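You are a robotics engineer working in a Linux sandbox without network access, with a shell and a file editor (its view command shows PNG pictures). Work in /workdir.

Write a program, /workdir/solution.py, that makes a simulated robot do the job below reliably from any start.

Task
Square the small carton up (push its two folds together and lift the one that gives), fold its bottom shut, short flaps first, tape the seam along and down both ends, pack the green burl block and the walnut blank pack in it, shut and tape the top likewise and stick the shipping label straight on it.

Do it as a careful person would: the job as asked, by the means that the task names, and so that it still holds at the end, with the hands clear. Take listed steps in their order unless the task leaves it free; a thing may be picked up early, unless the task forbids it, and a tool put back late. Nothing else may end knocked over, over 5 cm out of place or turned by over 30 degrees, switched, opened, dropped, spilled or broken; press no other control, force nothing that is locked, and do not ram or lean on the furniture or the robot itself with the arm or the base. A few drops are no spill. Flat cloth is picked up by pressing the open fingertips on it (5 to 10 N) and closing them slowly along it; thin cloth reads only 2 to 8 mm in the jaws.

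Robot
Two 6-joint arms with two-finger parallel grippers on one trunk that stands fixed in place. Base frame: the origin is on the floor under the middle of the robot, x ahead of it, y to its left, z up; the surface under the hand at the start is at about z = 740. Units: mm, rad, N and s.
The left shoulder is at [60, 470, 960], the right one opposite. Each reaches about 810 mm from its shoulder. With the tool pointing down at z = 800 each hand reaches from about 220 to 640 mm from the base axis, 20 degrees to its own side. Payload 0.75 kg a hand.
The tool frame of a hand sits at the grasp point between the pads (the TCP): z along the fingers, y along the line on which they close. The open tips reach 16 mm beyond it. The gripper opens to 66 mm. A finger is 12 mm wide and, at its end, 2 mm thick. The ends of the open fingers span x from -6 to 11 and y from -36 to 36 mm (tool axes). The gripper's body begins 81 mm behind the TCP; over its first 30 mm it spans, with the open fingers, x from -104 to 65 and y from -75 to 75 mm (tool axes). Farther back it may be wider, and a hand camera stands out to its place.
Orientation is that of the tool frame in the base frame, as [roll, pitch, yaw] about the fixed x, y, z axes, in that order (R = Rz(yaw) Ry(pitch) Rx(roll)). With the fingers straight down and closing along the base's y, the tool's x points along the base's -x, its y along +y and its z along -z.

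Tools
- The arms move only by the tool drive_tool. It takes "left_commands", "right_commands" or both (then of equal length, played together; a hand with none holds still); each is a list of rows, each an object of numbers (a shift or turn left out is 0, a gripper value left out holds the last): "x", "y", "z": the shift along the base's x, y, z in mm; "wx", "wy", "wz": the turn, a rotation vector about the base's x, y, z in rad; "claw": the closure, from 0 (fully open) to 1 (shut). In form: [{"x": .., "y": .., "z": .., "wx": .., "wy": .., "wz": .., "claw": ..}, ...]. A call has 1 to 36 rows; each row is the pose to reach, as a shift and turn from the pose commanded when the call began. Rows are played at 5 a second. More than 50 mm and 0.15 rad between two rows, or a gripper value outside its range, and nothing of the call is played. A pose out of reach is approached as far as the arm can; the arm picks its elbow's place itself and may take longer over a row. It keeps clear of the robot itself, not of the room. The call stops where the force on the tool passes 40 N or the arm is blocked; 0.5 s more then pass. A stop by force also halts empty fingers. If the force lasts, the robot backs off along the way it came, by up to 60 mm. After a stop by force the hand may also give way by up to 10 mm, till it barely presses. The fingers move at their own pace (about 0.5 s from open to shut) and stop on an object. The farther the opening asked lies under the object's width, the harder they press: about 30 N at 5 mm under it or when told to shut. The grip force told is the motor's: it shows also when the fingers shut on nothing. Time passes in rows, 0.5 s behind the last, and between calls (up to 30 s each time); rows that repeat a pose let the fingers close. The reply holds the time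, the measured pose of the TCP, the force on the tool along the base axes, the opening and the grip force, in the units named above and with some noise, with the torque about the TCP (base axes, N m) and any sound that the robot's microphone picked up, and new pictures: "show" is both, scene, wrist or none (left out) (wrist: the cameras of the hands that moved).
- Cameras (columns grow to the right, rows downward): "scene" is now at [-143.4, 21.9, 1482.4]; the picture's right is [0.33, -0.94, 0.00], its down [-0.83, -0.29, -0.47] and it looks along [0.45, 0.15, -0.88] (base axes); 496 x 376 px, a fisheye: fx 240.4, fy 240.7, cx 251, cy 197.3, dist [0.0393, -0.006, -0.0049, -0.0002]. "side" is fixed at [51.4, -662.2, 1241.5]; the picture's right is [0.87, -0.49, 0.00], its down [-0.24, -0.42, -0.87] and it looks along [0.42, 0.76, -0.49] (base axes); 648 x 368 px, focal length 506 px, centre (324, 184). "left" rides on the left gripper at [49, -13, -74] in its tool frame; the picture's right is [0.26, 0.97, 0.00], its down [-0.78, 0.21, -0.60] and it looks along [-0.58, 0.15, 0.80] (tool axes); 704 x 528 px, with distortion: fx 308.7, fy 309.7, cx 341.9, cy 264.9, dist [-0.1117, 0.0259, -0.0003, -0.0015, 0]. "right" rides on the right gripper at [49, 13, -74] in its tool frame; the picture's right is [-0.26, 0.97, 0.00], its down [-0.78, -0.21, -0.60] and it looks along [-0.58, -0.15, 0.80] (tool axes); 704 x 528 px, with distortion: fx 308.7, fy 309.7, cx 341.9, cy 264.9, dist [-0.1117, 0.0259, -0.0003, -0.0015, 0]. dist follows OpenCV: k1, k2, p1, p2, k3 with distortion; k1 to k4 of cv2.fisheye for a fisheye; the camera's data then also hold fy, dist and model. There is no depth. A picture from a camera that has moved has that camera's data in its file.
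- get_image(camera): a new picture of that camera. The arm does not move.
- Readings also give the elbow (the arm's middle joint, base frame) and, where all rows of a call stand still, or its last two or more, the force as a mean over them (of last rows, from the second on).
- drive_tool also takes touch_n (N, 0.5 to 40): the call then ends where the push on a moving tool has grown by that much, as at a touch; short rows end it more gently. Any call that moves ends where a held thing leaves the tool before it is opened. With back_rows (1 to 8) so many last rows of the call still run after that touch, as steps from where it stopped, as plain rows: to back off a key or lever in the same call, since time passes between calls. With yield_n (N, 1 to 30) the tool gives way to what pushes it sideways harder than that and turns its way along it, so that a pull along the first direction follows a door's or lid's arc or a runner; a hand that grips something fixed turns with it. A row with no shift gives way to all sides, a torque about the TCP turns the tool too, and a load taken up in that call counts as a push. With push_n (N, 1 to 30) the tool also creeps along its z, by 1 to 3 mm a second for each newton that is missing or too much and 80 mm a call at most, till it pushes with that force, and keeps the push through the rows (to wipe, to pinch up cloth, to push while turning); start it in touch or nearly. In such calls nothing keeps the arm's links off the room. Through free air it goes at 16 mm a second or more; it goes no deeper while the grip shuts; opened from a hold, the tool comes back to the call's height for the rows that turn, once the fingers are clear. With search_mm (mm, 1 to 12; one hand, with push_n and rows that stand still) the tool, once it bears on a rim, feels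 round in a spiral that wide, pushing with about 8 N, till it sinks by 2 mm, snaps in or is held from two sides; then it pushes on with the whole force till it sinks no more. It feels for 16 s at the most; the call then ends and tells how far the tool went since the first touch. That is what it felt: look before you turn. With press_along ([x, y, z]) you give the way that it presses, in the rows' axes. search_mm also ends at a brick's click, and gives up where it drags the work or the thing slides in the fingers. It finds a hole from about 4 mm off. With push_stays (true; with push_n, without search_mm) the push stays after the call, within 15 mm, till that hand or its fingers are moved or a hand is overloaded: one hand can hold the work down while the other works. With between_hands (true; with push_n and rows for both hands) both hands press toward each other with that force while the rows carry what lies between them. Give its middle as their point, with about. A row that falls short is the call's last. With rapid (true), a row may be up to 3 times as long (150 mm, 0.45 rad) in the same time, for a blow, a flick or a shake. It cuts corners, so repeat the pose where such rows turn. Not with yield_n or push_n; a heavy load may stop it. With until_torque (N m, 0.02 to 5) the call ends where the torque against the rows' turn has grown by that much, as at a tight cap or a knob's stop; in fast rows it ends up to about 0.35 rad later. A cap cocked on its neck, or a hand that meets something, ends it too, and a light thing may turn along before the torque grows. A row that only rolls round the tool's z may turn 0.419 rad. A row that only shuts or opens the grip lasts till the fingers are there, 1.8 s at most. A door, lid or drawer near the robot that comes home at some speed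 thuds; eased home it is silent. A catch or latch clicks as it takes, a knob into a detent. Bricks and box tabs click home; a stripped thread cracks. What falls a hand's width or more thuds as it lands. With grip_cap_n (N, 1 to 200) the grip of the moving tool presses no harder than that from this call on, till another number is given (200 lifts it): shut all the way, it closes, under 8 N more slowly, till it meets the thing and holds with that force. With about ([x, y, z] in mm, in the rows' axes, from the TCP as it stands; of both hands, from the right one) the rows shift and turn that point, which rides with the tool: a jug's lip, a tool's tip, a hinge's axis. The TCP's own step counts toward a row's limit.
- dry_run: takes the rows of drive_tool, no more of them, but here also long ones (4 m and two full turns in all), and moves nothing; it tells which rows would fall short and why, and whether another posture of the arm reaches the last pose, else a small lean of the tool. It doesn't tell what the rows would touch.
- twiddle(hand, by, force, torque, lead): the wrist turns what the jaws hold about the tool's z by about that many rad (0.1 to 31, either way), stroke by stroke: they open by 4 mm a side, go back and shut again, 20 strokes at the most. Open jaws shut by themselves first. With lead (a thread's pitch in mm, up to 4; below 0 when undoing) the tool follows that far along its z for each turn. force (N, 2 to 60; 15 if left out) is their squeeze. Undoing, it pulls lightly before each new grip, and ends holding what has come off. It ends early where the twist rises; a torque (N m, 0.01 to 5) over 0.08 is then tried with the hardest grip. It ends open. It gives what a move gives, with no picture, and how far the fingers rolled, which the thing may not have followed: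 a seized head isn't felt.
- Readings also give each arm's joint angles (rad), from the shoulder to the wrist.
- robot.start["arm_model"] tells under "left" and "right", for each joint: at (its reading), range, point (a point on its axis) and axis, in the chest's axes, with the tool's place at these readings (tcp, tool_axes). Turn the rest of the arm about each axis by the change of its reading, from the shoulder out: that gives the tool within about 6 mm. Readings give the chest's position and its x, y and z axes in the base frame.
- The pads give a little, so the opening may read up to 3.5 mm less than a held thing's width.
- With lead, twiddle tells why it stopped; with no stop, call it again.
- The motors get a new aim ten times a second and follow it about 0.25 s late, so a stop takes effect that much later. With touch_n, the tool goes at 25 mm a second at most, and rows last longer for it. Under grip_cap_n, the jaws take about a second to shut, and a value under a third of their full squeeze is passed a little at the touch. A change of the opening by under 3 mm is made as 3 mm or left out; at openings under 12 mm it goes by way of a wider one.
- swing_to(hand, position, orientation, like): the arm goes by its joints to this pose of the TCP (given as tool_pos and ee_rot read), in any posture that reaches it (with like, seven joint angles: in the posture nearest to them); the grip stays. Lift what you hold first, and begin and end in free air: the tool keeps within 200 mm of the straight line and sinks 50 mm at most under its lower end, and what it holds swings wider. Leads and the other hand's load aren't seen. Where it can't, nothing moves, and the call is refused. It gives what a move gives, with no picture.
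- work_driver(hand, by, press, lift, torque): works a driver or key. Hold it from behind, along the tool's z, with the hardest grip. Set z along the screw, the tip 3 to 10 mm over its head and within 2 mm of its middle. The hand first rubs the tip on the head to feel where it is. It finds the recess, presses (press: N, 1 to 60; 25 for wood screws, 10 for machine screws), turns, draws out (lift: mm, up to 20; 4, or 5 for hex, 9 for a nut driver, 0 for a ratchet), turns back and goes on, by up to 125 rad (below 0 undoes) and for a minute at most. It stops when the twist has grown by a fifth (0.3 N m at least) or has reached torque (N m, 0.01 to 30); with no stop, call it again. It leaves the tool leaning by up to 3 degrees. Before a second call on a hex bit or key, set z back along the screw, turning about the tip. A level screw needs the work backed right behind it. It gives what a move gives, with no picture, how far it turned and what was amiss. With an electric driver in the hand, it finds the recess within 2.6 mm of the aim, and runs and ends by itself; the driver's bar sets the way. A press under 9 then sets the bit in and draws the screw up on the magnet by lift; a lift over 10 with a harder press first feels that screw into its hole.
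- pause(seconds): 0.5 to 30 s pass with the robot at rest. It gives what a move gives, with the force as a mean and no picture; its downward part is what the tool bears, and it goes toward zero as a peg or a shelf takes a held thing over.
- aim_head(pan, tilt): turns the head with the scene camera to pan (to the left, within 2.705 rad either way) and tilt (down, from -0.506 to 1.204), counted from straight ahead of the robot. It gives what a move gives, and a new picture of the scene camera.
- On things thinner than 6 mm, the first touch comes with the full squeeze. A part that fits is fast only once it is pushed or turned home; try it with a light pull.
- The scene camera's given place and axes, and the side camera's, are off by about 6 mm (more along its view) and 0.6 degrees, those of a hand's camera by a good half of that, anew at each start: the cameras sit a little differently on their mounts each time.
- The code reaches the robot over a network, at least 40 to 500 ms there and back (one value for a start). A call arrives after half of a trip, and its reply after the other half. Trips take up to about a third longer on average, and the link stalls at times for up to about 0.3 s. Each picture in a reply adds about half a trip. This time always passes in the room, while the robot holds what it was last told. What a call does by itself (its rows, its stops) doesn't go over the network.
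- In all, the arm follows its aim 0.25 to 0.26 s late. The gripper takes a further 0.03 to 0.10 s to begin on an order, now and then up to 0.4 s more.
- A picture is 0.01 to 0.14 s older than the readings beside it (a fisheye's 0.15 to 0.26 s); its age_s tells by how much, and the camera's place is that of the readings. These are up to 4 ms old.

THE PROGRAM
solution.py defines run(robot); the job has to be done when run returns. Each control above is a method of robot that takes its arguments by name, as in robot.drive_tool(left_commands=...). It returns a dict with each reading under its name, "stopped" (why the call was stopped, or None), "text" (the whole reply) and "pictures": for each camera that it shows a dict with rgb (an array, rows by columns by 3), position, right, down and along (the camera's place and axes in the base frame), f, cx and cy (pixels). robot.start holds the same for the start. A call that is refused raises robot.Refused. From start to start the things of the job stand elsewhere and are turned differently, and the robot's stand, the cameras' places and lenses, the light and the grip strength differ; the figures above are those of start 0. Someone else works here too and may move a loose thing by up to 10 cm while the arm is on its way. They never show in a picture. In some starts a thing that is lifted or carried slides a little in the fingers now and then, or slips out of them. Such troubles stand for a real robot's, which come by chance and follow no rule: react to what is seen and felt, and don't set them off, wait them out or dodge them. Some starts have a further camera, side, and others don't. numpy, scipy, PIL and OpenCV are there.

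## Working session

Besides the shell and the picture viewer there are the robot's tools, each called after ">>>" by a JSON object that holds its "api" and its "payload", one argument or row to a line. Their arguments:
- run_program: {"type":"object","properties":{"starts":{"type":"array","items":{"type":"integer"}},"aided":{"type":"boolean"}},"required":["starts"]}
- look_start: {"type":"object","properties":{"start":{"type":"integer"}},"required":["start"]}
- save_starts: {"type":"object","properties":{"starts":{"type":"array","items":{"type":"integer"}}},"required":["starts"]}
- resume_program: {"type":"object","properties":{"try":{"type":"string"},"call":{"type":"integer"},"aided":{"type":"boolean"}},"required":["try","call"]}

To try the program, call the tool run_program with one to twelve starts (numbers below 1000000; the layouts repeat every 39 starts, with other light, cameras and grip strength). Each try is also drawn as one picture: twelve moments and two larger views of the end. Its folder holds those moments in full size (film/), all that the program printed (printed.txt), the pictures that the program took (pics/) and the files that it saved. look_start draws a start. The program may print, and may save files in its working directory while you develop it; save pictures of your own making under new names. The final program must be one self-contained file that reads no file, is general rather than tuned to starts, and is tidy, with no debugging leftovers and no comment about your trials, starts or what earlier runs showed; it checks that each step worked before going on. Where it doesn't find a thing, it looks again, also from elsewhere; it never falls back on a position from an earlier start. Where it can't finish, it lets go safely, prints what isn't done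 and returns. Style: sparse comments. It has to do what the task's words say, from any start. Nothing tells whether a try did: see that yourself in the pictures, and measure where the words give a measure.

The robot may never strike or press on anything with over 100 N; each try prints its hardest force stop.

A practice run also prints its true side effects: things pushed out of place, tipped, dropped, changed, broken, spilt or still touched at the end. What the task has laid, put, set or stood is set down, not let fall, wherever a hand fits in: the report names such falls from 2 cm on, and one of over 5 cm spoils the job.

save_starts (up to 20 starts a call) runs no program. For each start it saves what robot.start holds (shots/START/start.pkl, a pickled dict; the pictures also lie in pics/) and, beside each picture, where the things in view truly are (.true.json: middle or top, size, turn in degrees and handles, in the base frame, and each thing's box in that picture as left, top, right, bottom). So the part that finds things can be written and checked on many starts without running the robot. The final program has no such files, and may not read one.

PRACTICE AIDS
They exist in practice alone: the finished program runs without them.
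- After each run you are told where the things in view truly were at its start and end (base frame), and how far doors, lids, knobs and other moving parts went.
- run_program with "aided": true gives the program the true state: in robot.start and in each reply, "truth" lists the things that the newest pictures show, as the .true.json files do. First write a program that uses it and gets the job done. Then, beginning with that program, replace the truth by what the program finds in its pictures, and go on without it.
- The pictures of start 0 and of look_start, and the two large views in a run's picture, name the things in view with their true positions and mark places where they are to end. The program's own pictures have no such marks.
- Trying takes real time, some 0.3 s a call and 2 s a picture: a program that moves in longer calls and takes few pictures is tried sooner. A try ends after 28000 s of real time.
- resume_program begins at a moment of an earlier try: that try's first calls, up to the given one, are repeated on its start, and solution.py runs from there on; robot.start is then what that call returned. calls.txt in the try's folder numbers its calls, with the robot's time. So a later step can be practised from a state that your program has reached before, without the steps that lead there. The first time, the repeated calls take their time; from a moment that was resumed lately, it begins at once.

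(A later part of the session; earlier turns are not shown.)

```bash
cd /workdir && cat src/dev.py mk.sh ed.py s.sh; ls ex
```

```text
import sys, pickle, json, traceback, time as _time
np.set_printoptions(precision=1, suppress=True, linewidth=200)
LOG, _OUT = [], []
def print(*a):
    _OUT.append(' '.join(str(x) for x in a))
    open('out.txt', 'w').write('\n'.join(_OUT) + '\n')
note = print
def I(a): return str(np.round(a).astype(int).tolist()).replace(',', '')
class Spy:
    def __init__(self, robot):
        self.r, self.start, self.Refused, self.n, self.k = robot, robot.start, robot.Refused, 0, 0
        self.truth = {t['name']: t for t in robot.start.get('truth', [])}
        self.fresh = self.last = robot.start
        self.seen = {}
    def __getattr__(self, name):
        f = getattr(self.r, name)
        def g(**a):
            r = f(**a)
            self.n += 1; self.k += 1
            self.fresh = r
            if 'left_tool_pos' in r: self.last = r
            if 'truth' in r: self.seen = {t['name']: t for t in r.get('truth', [])}
            for t in r.get('truth', []): self.truth[t['name']] = t
            LOG.append(dict(n=self.n, k=self.k, name=name, args=a, reply={k: v for k, v in r.items() if k != 'pictures'},
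                            pics={c: {k: v for k, v in p.items() if k != 'rgb'} for c, p in r.get('pictures', {}).items()}))
            if r.get('stopped') and 'as much as was asked' not in r['stopped']: print('  [%d] STOPPED %s' % (self.n, r['stopped'][:70]))
            for k in r:
                if ('heard' in k or 'reach' in k) and 'rip' not in str(r[k]): print('  [%d] %s: %s' % (self.n, k, str(r[k])[:90]))
            return r
        return g
NAMES = ['front', 'left', 'back', 'right']
def true_frame(rig):
    seen, mem = rig.robot.seen, rig.robot.truth
    get = lambda n, d=0: mem['small carton ' + n]['now'] if 'small carton ' + n in mem else d
    ang = next((seen['small carton %s wall' % n]['now'] if n != 'back' else 180 - seen['small carton back wall']['now'] for n in NAMES[1:] if 'small carton %s wall' % n in seen), get('left wall', 90))
    up, lo = [get(n + ' top flap') for n in NAMES], [get(n + ' bottom flap') for n in NAMES]
    names = ['small carton'] + ['small carton %s wall' % n for n in NAMES[1:]] + ['small carton %s %s flap' % (n, e) for e in ('top', 'bottom') for n in NAMES]
    pairs = [(P[0][:3, 3], seen[n]['centre']) for n, P in zip(names, panels(ang, up, lo)) if n in seen]
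    if len(pairs) < 3: return None
    A, B = (np.array(a, float) for a in zip(*pairs))
    Rm = Rotation.align_vectors(B - B.mean(0), A - A.mean(0))[0].as_matrix()
    return pose(B.mean(0) - Rm @ A.mean(0), Rm), ang, up, lo
def true_carton(rig):
    t = true_frame(rig)
    if t is None: return None
    F, ang, up, lo = t
    if F[2, 1] > 0.99:
        C = F @ pose((75 * math.cos(math.radians(ang)), 0, 0), LYING.T)
        return Carton('lying', (*C[:2, 3], heading(C), ang, 0, *up))
    if F[2, 2] < -0.99:
        C = F @ pose(R=rot(Y, 180)); b = Carton('on flaps', (*F[:2, 3], heading(C), 180 - ang, F[2, 3] - 866.5, lo[0], lo[3], lo[2], lo[1]))
    elif F[2, 2] > 0.99: b = Carton('on bottom', (*F[:2, 3], heading(F), ang, F[2, 3] - 794.1, *up))
    else: return None
    if not -135 < b.yaw < 45: b = Carton(b.stance, (*b.state[:2], (b.yaw + 360) % 360 - 180, *b.state[3:5], *np.roll(b.flaps, 2)))
    return b
def tbox(rig):
    b = true_carton(rig)
    if b is not None: return '%s %s' % (b.stance[-5:], I(b.state))
    t = true_frame(rig)
    return '?' if t is None else 'TILTED %s z%s ang%.0f' % (I(t[0][:3, 3]), I(t[0][:3, 2] * 100), t[1])
def head(rig): return '[%d t%.0f]' % (rig.robot.n, rig.last['time_s'])
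def state(rig, tag='', more=''):
    print(head(rig), tag, *('| %s e%s F%s g%.0f' % (a.side[0].upper(), I(a.read[:3, 3] - a.goal[:3, 3]), I(a.force), a.opening) for a in (rig.left, rig.right)), more)
def snap(rig, tag=''):
    state(rig, tag, tbox(rig))
def csnap(rig, box, found):
    print(head(rig), 'see', box.stance[-5:], I(box.state), '%.2f' % found, 'true', tbox(rig))
def tthing(rig, n):
    t = rig.robot.seen.get(n)
    return '-' if t is None else '%s y%d t%d' % (I(t['centre']), t['yaw'], t['tilt'])
def bsnap(rig, blocks):
    print(head(rig), *('%s %s y%d true %s;' % (n[:5], I(A[:3, 3]), heading(A), tthing(rig, n)) for n, A in blocks.items()))
def hsnap(rig, tag):
    if SNAPS:
        print(head(rig), tag, 'L', I(rig.left.read[:3, 3]), 'g%.0f' % rig.left.opening, *(tthing(rig, n) for n in BLOCKS))
def lsnap(rig, tag):
    if SNAPS:
        state(rig, tag, tthing(rig, 'shipping label'))
def gsnap(rig, tag):
    R = rig.right
    if not SNAPS: return
    b, t = true_carton(rig), rig.robot.seen.get('red tape gun')
    s = '%s %s: %s' % (head(rig), tag, tbox(rig))
    if t is None and SNAPS > 1:
        rig.picture('right'); t = rig.robot.seen.get('red tape gun')
    if b is not None and t is not None:
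        c, h = np.array(t['centre'], float), np.array(t['handles'][0], float)
        Rm = Rotation.align_vectors([unit(h - c), R.read[:3, 1]], [unit(vec(-94, -17, 0)), GUN_GRIP[:3, 1]], weights=[10, 1])[0].as_matrix()
        G = pose(c - Rm @ vec(0, 0, 29), Rm); W, rel = inv(b.rim) @ G, inv(G) @ R.read
        s += ' | roller %s lean %.0f roll %.0f | grip %s phi %.0f pry %.0f' % (I(apply(W, ROLLER) - CARD * Z), math.degrees(math.atan2(-W[0, 0], -W[2, 0])), math.degrees(math.asin(W[1, 0])), I(rel[:3, 3]), math.degrees(math.atan2(rel[0, 2], -rel[2, 2])), math.degrees(math.asin(rel[0, 1])))
    Bt = (b.rim if b is not None else np.eye(4))[:3, :3].T
    print(s, 'g%.0f e%s F%s M%s' % (R.opening, I(Bt @ (R.read[:3, 3] - R.goal[:3, 3])), I(Bt @ R.force), I(Bt @ R.moment / 10)))
SIDE = []
def run(robot):
    spy = Spy(robot)
    SIDE.extend(robot.start.get('pictures', {}))
    job = Job(spy); rig = job.rig
    first = 0
    if RESUME:
        d = pickle.load(open(RESUME, 'rb')); first = d['step']
        job.__dict__.update(d['job']); job.eyes.__dict__.update(d['eyes'], head_known=True); errors.update(d['errors']); rig.obstacles = d['obstacles']; spy.k = spy.n = d['k'] + 2; spy.truth = {**d['truth'], **spy.truth}; SIDE.extend(d['side'])
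        if 'box' in d: job.box = job.tumbled = Carton(*d['box'])
        for a in (rig.left, rig.right): a.__dict__.update(d[a.side])
    try:
        for k, (name, step) in list(enumerate(job.steps()))[first:]:
            d = dict(step=k, job={n: v for n, v in job.__dict__.items() if n not in ('rig', 'eyes', 'box', 'tumbled')}, eyes={n: v for n, v in job.eyes.__dict__.items() if n != 'rig'}, errors=errors, obstacles=rig.obstacles, k=spy.k, truth=spy.truth, side=SIDE,
                     **{a.side: {n: v for n, v in a.__dict__.items() if n != 'rig'} for a in (rig.left, rig.right)})
            if job.box: d['box'] = job.box.stance, job.box.state
            pickle.dump(d, open('state_%d.pkl' % k, 'wb'))
            print('== %d %s: call %d t=%.0f' % (k, name, spy.k, rig.last['time_s']))
            if k > LAST: break
            job.attempt(step)
        print('== END t=%.0f' % rig.last['time_s'], tbox(rig))
    except Exception:
        e = sys.exc_info(); print('EXC', repr(e[1]), [(f.name, f.lineno) for f in traceback.extract_tb(e[2])][-5:])
    finally:
        pickle.dump(LOG, open('log.pkl', 'wb'))
#!/bin/bash
# mk.sh final | mk.sh SNAPS LAST [RUN STEP] [extra.py via $EX]
cd /workdir; S="src/a_core.py src/b_robot.py src/c_carton.py src/d1_fit.py src/d2_eyes.py src/e_moves.py src/f_job.py"
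if [ "$1" = final ]; then cat $S | grep -Ev '^\s*(note|state|[a-z]?snap)\(' > solution.py
else R=None; [ -n "$3" ] && R="'$(ls -d /workdir/runs/$3*)/state_$4.pkl'"
 (cat $S src/dev.py $EX; echo "SNAPS, LAST, RESUME = $1, $2, $R") > solution.py; fi
python3 -m py_compile solution.py
import os
def sub(p,*pairs):
    p=next(q for q in ('/workdir/src/'+p,'/workdir/'+p) if os.path.exists(q)); s=open(p).read()
    for a,b in pairs:
        if s.count(a)!=1: print('!!! NOT APPLIED',s.count(a),a[:70]); continue
        s=s.replace(a,b)
    open(p,'w').write(s)
def func(p,name,text):
    """replace a def (top level or method) by text"""
    import re
    p='/workdir/src/'+p; s=open(p).read()
    m=re.search(r'^( *)def %s\(.*\n(?:(?:\1 .*)?\n)*'%name,s+'\n',re.M)
    old=m[0].rstrip('\n'); open(p,'w').write(s.replace(old,text.strip('\n')))
#!/bin/bash
# s.sh RUN: one short report per try
cd /workdir; for d in runs/$1*; do echo "## ${d#runs/} $(grep calibrated $d/out.txt | sed 's/.*\] \(\[[0-9 ]*\]\) \[[0-9 ]*\]$/\1/' | tr '\n' ' ') cracks $(grep -c '\] arc' $d/out.txt)"
grep -E '^==|FAILED|retry|not seen|EXC|STOPPED|reach|thud|rips|  tape|  label' $d/out.txt | grep -v 'left the tool' | sed -E 's/^== ([0-9]+) .*call ([0-9]+) t=.*/|\1@\2/; s/stopped in row [0-9]+ //; s/^ +//' | cut -c1-${2:-110} | uniq | tr '\n' ' ' | cut -c1-1100; echo; done
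cal.py
crack.py
drag.py
e1.py
e2.py
e3.py
e4.py
e5.py
e6.py
e7.py
e8.py
e9.py
erect0.py
f1.py
f2.py
f3.py
f4.py
f5.py
f6.py
f7.py
f8.py
g1.py
g2.py
g3.py
gunlib.py
h1.py
h2.py
h3.py
h4.py
h5.py
h6.py
h7.py
h8.py
hov.py
hover.py
i1.py
i2.py
i3.py
i4.py
i5.py
i6.py
i7.py
i8.py
i9.py
j1.py
j2.py
j3.py
k1.py
k2.py
k3.py
l1.py
t1.py
t2.py
t2b.py
t3.py
```

```bash
cd /workdir && cat q49.py; python3 q49.py 2>&1 | tail -50; ls runs | tail -30; cat mockall.sh mf.sh; cat rl.py
```

```text
import pickle,glob,numpy as np
f=lambda a:str(np.round(a).astype(int).tolist()).replace(',','')
for d in sorted(glob.glob('runs/*/log.pkl')):
    try: L=pickle.load(open(d,'rb'))
    except Exception: continue
    prev=None
    for i,e in enumerate(L):
        r=e.get('reply',{})
        s=r.get('stopped') or ''
        if 'left the tool' in s:
            side='right' if 'right hand' in s else 'left'
            before=next((x['reply'] for x in L[i-1::-1] if 'left_tool_pos' in x['reply']),None)
            if before is None or before[side+'_grasp_force']<5 and r[side+'_finger_gap']>5: continue
            if r[side+'_finger_gap']>3: continue
            def g(rr,n): 
                t=next((t for t in rr.get('truth',[]) if t['name']==n),None)
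                return '-' if t is None else '%s y%d t%d'%(f(t['centre']),t['yaw'],t['tilt'])
            ns=['red tape gun'] if side=='right' else ['green burl block','walnut blank pack']
            print(d.split('/')[1],e.get('n'),side,'t%.0f'%r['time_s'],'g%.0f'%before[side+'_finger_gap'],f(r[side+'_tool_pos']),*(g(before,n)+' -> '+g(r,n) for n in ns),[v for k,v in r.items() if 'heard' in k])
071_start32 134 right t325 g22 [461 -533 855] [456 -569 769] y-126 t0 -> [454 -556 769] y-125 t0 []
073_start12 100 right t226 g22 [462 -616 1104] [481 -623 885] y-113 t57 -> - ['thud']
079_start3 272 right t579 g26 [286 -155 1077] [277 -174 1007] y-134 t49 -> [285 -309 873] y-159 t102 []
088_start22 219 right t480 g22 [460 -578 1127] [212 -187 1125] y122 t92 -> - ['thud']
088_start27 143 right t315 g22 [452 -606 1102] [461 -630 953] y-107 t88 -> [695 -646 769] y134 t0 ['thud']
088_start32 153 right t352 g22 [447 -583 1102] [464 -587 886] y-124 t58 -> [542 -628 789] y155 t90 ['thud']
088_start35 181 right t414 g22 [454 -564 845] [460 -601 769] y-111 t0 -> [460 -596 769] y-111 t0 []
088_start35 362 right t828 g22 [532 -348 1074] [462 -620 1056] y-154 t88 -> - ['thud']
088_start35 404 right t913 g22 [477 -582 909] [484 -598 769] y-127 t0 -> [485 -550 769] y-140 t0 []
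080_start22
080_start3
080_start8
081_start22
081_start3
081_start9
082_start3
083_start1
083_start12
083_start14
083_start20
083_start22
083_start27
083_start29
083_start32
083_start9
084_start32
085_start32
086_start29
087_start32
088_start12
088_start14
088_start20
088_start22
088_start23
088_start27
088_start29
088_start32
088_start35
088_start9
#!/bin/bash
cd /workdir; (python3 mock.py ${1:-1} $(seq 0 19) > /tmp/m1.txt 2>&1 & python3 mock.py ${1:-1} $(seq 20 38) > /tmp/m2.txt 2>&1; wait); cat /tmp/m1.txt /tmp/m2.txt
#!/bin/bash
# mf.sh pattern: mock findings that match
python3 - "$1" <<'P'
import re,sys
for l in open('/tmp/all.txt'):
    n,_,r=l.partition(' '); h=[x.strip() for x in r.split(';') if re.search(sys.argv[1],x)]
    if h: print(n,'; '.join(h)[:260])
P
"""Replay a run's pictures with its calibration: views(run, cam) yields (call, view, truth, rig)."""
from plib import *
def views(run, cam, lo=0, hi=9999):
    d = sorted(glob.glob('/workdir/runs/%s*/' % run), key=len)[0]
    S = pickle.load(open(sorted(glob.glob(d + 'state_*.pkl'))[-1], 'rb'))
    for f, e, last, seen, mem in frames(run, cam):
        if lo <= e['n'] <= hi:
            rig = Rig(Fake(last)); errors.update(S['errors']); eyes = Eyes.__new__(Eyes); eyes.__dict__.update(S["eyes"], rig=rig, head_known=True)
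            pic = {**e['pics'][cam], 'rgb': np.array(Image.open(f).convert('RGB'))}; rig.picture = lambda n: pic
            yield e['n'], eyes.view(pic) if cam == 'scene' else View(pic) if cam == 'side' else eyes.hand_view(getattr(rig, cam)), {**mem, **seen}, rig
def over(v, edges=(), solids=None, sc=1):
    rgb = v.rgb.copy(); im = Image.fromarray(rgb).resize((int(rgb.shape[1]*sc), int(rgb.shape[0]*sc))); dr = ImageDraw.Draw(im)
    if len(edges):
        if solids is not None: edges = edges[~screened(v.T[:3, 3], edges.mean(1), solids)]
        for a, b in (v.project(edges)+.5)*sc: dr.line([*(a*.8+b*.2), *(a*.2+b*.8)], fill=(0, 255, 255))
    return im
def sheet(ims, cols, out='v/m.png'):
    w, h = max(i.width for i in ims), max(i.height for i in ims); M = Image.new('RGB', (w*cols, h*math.ceil(len(ims)/cols)))
    for k, im in enumerate(ims): M.paste(im, (w*(k%cols), h*(k//cols)))
    M.save(out)
def tag(im, s): ImageDraw.Draw(im).text((3, 3), str(s), fill=(255, 255, 0)); return im
```

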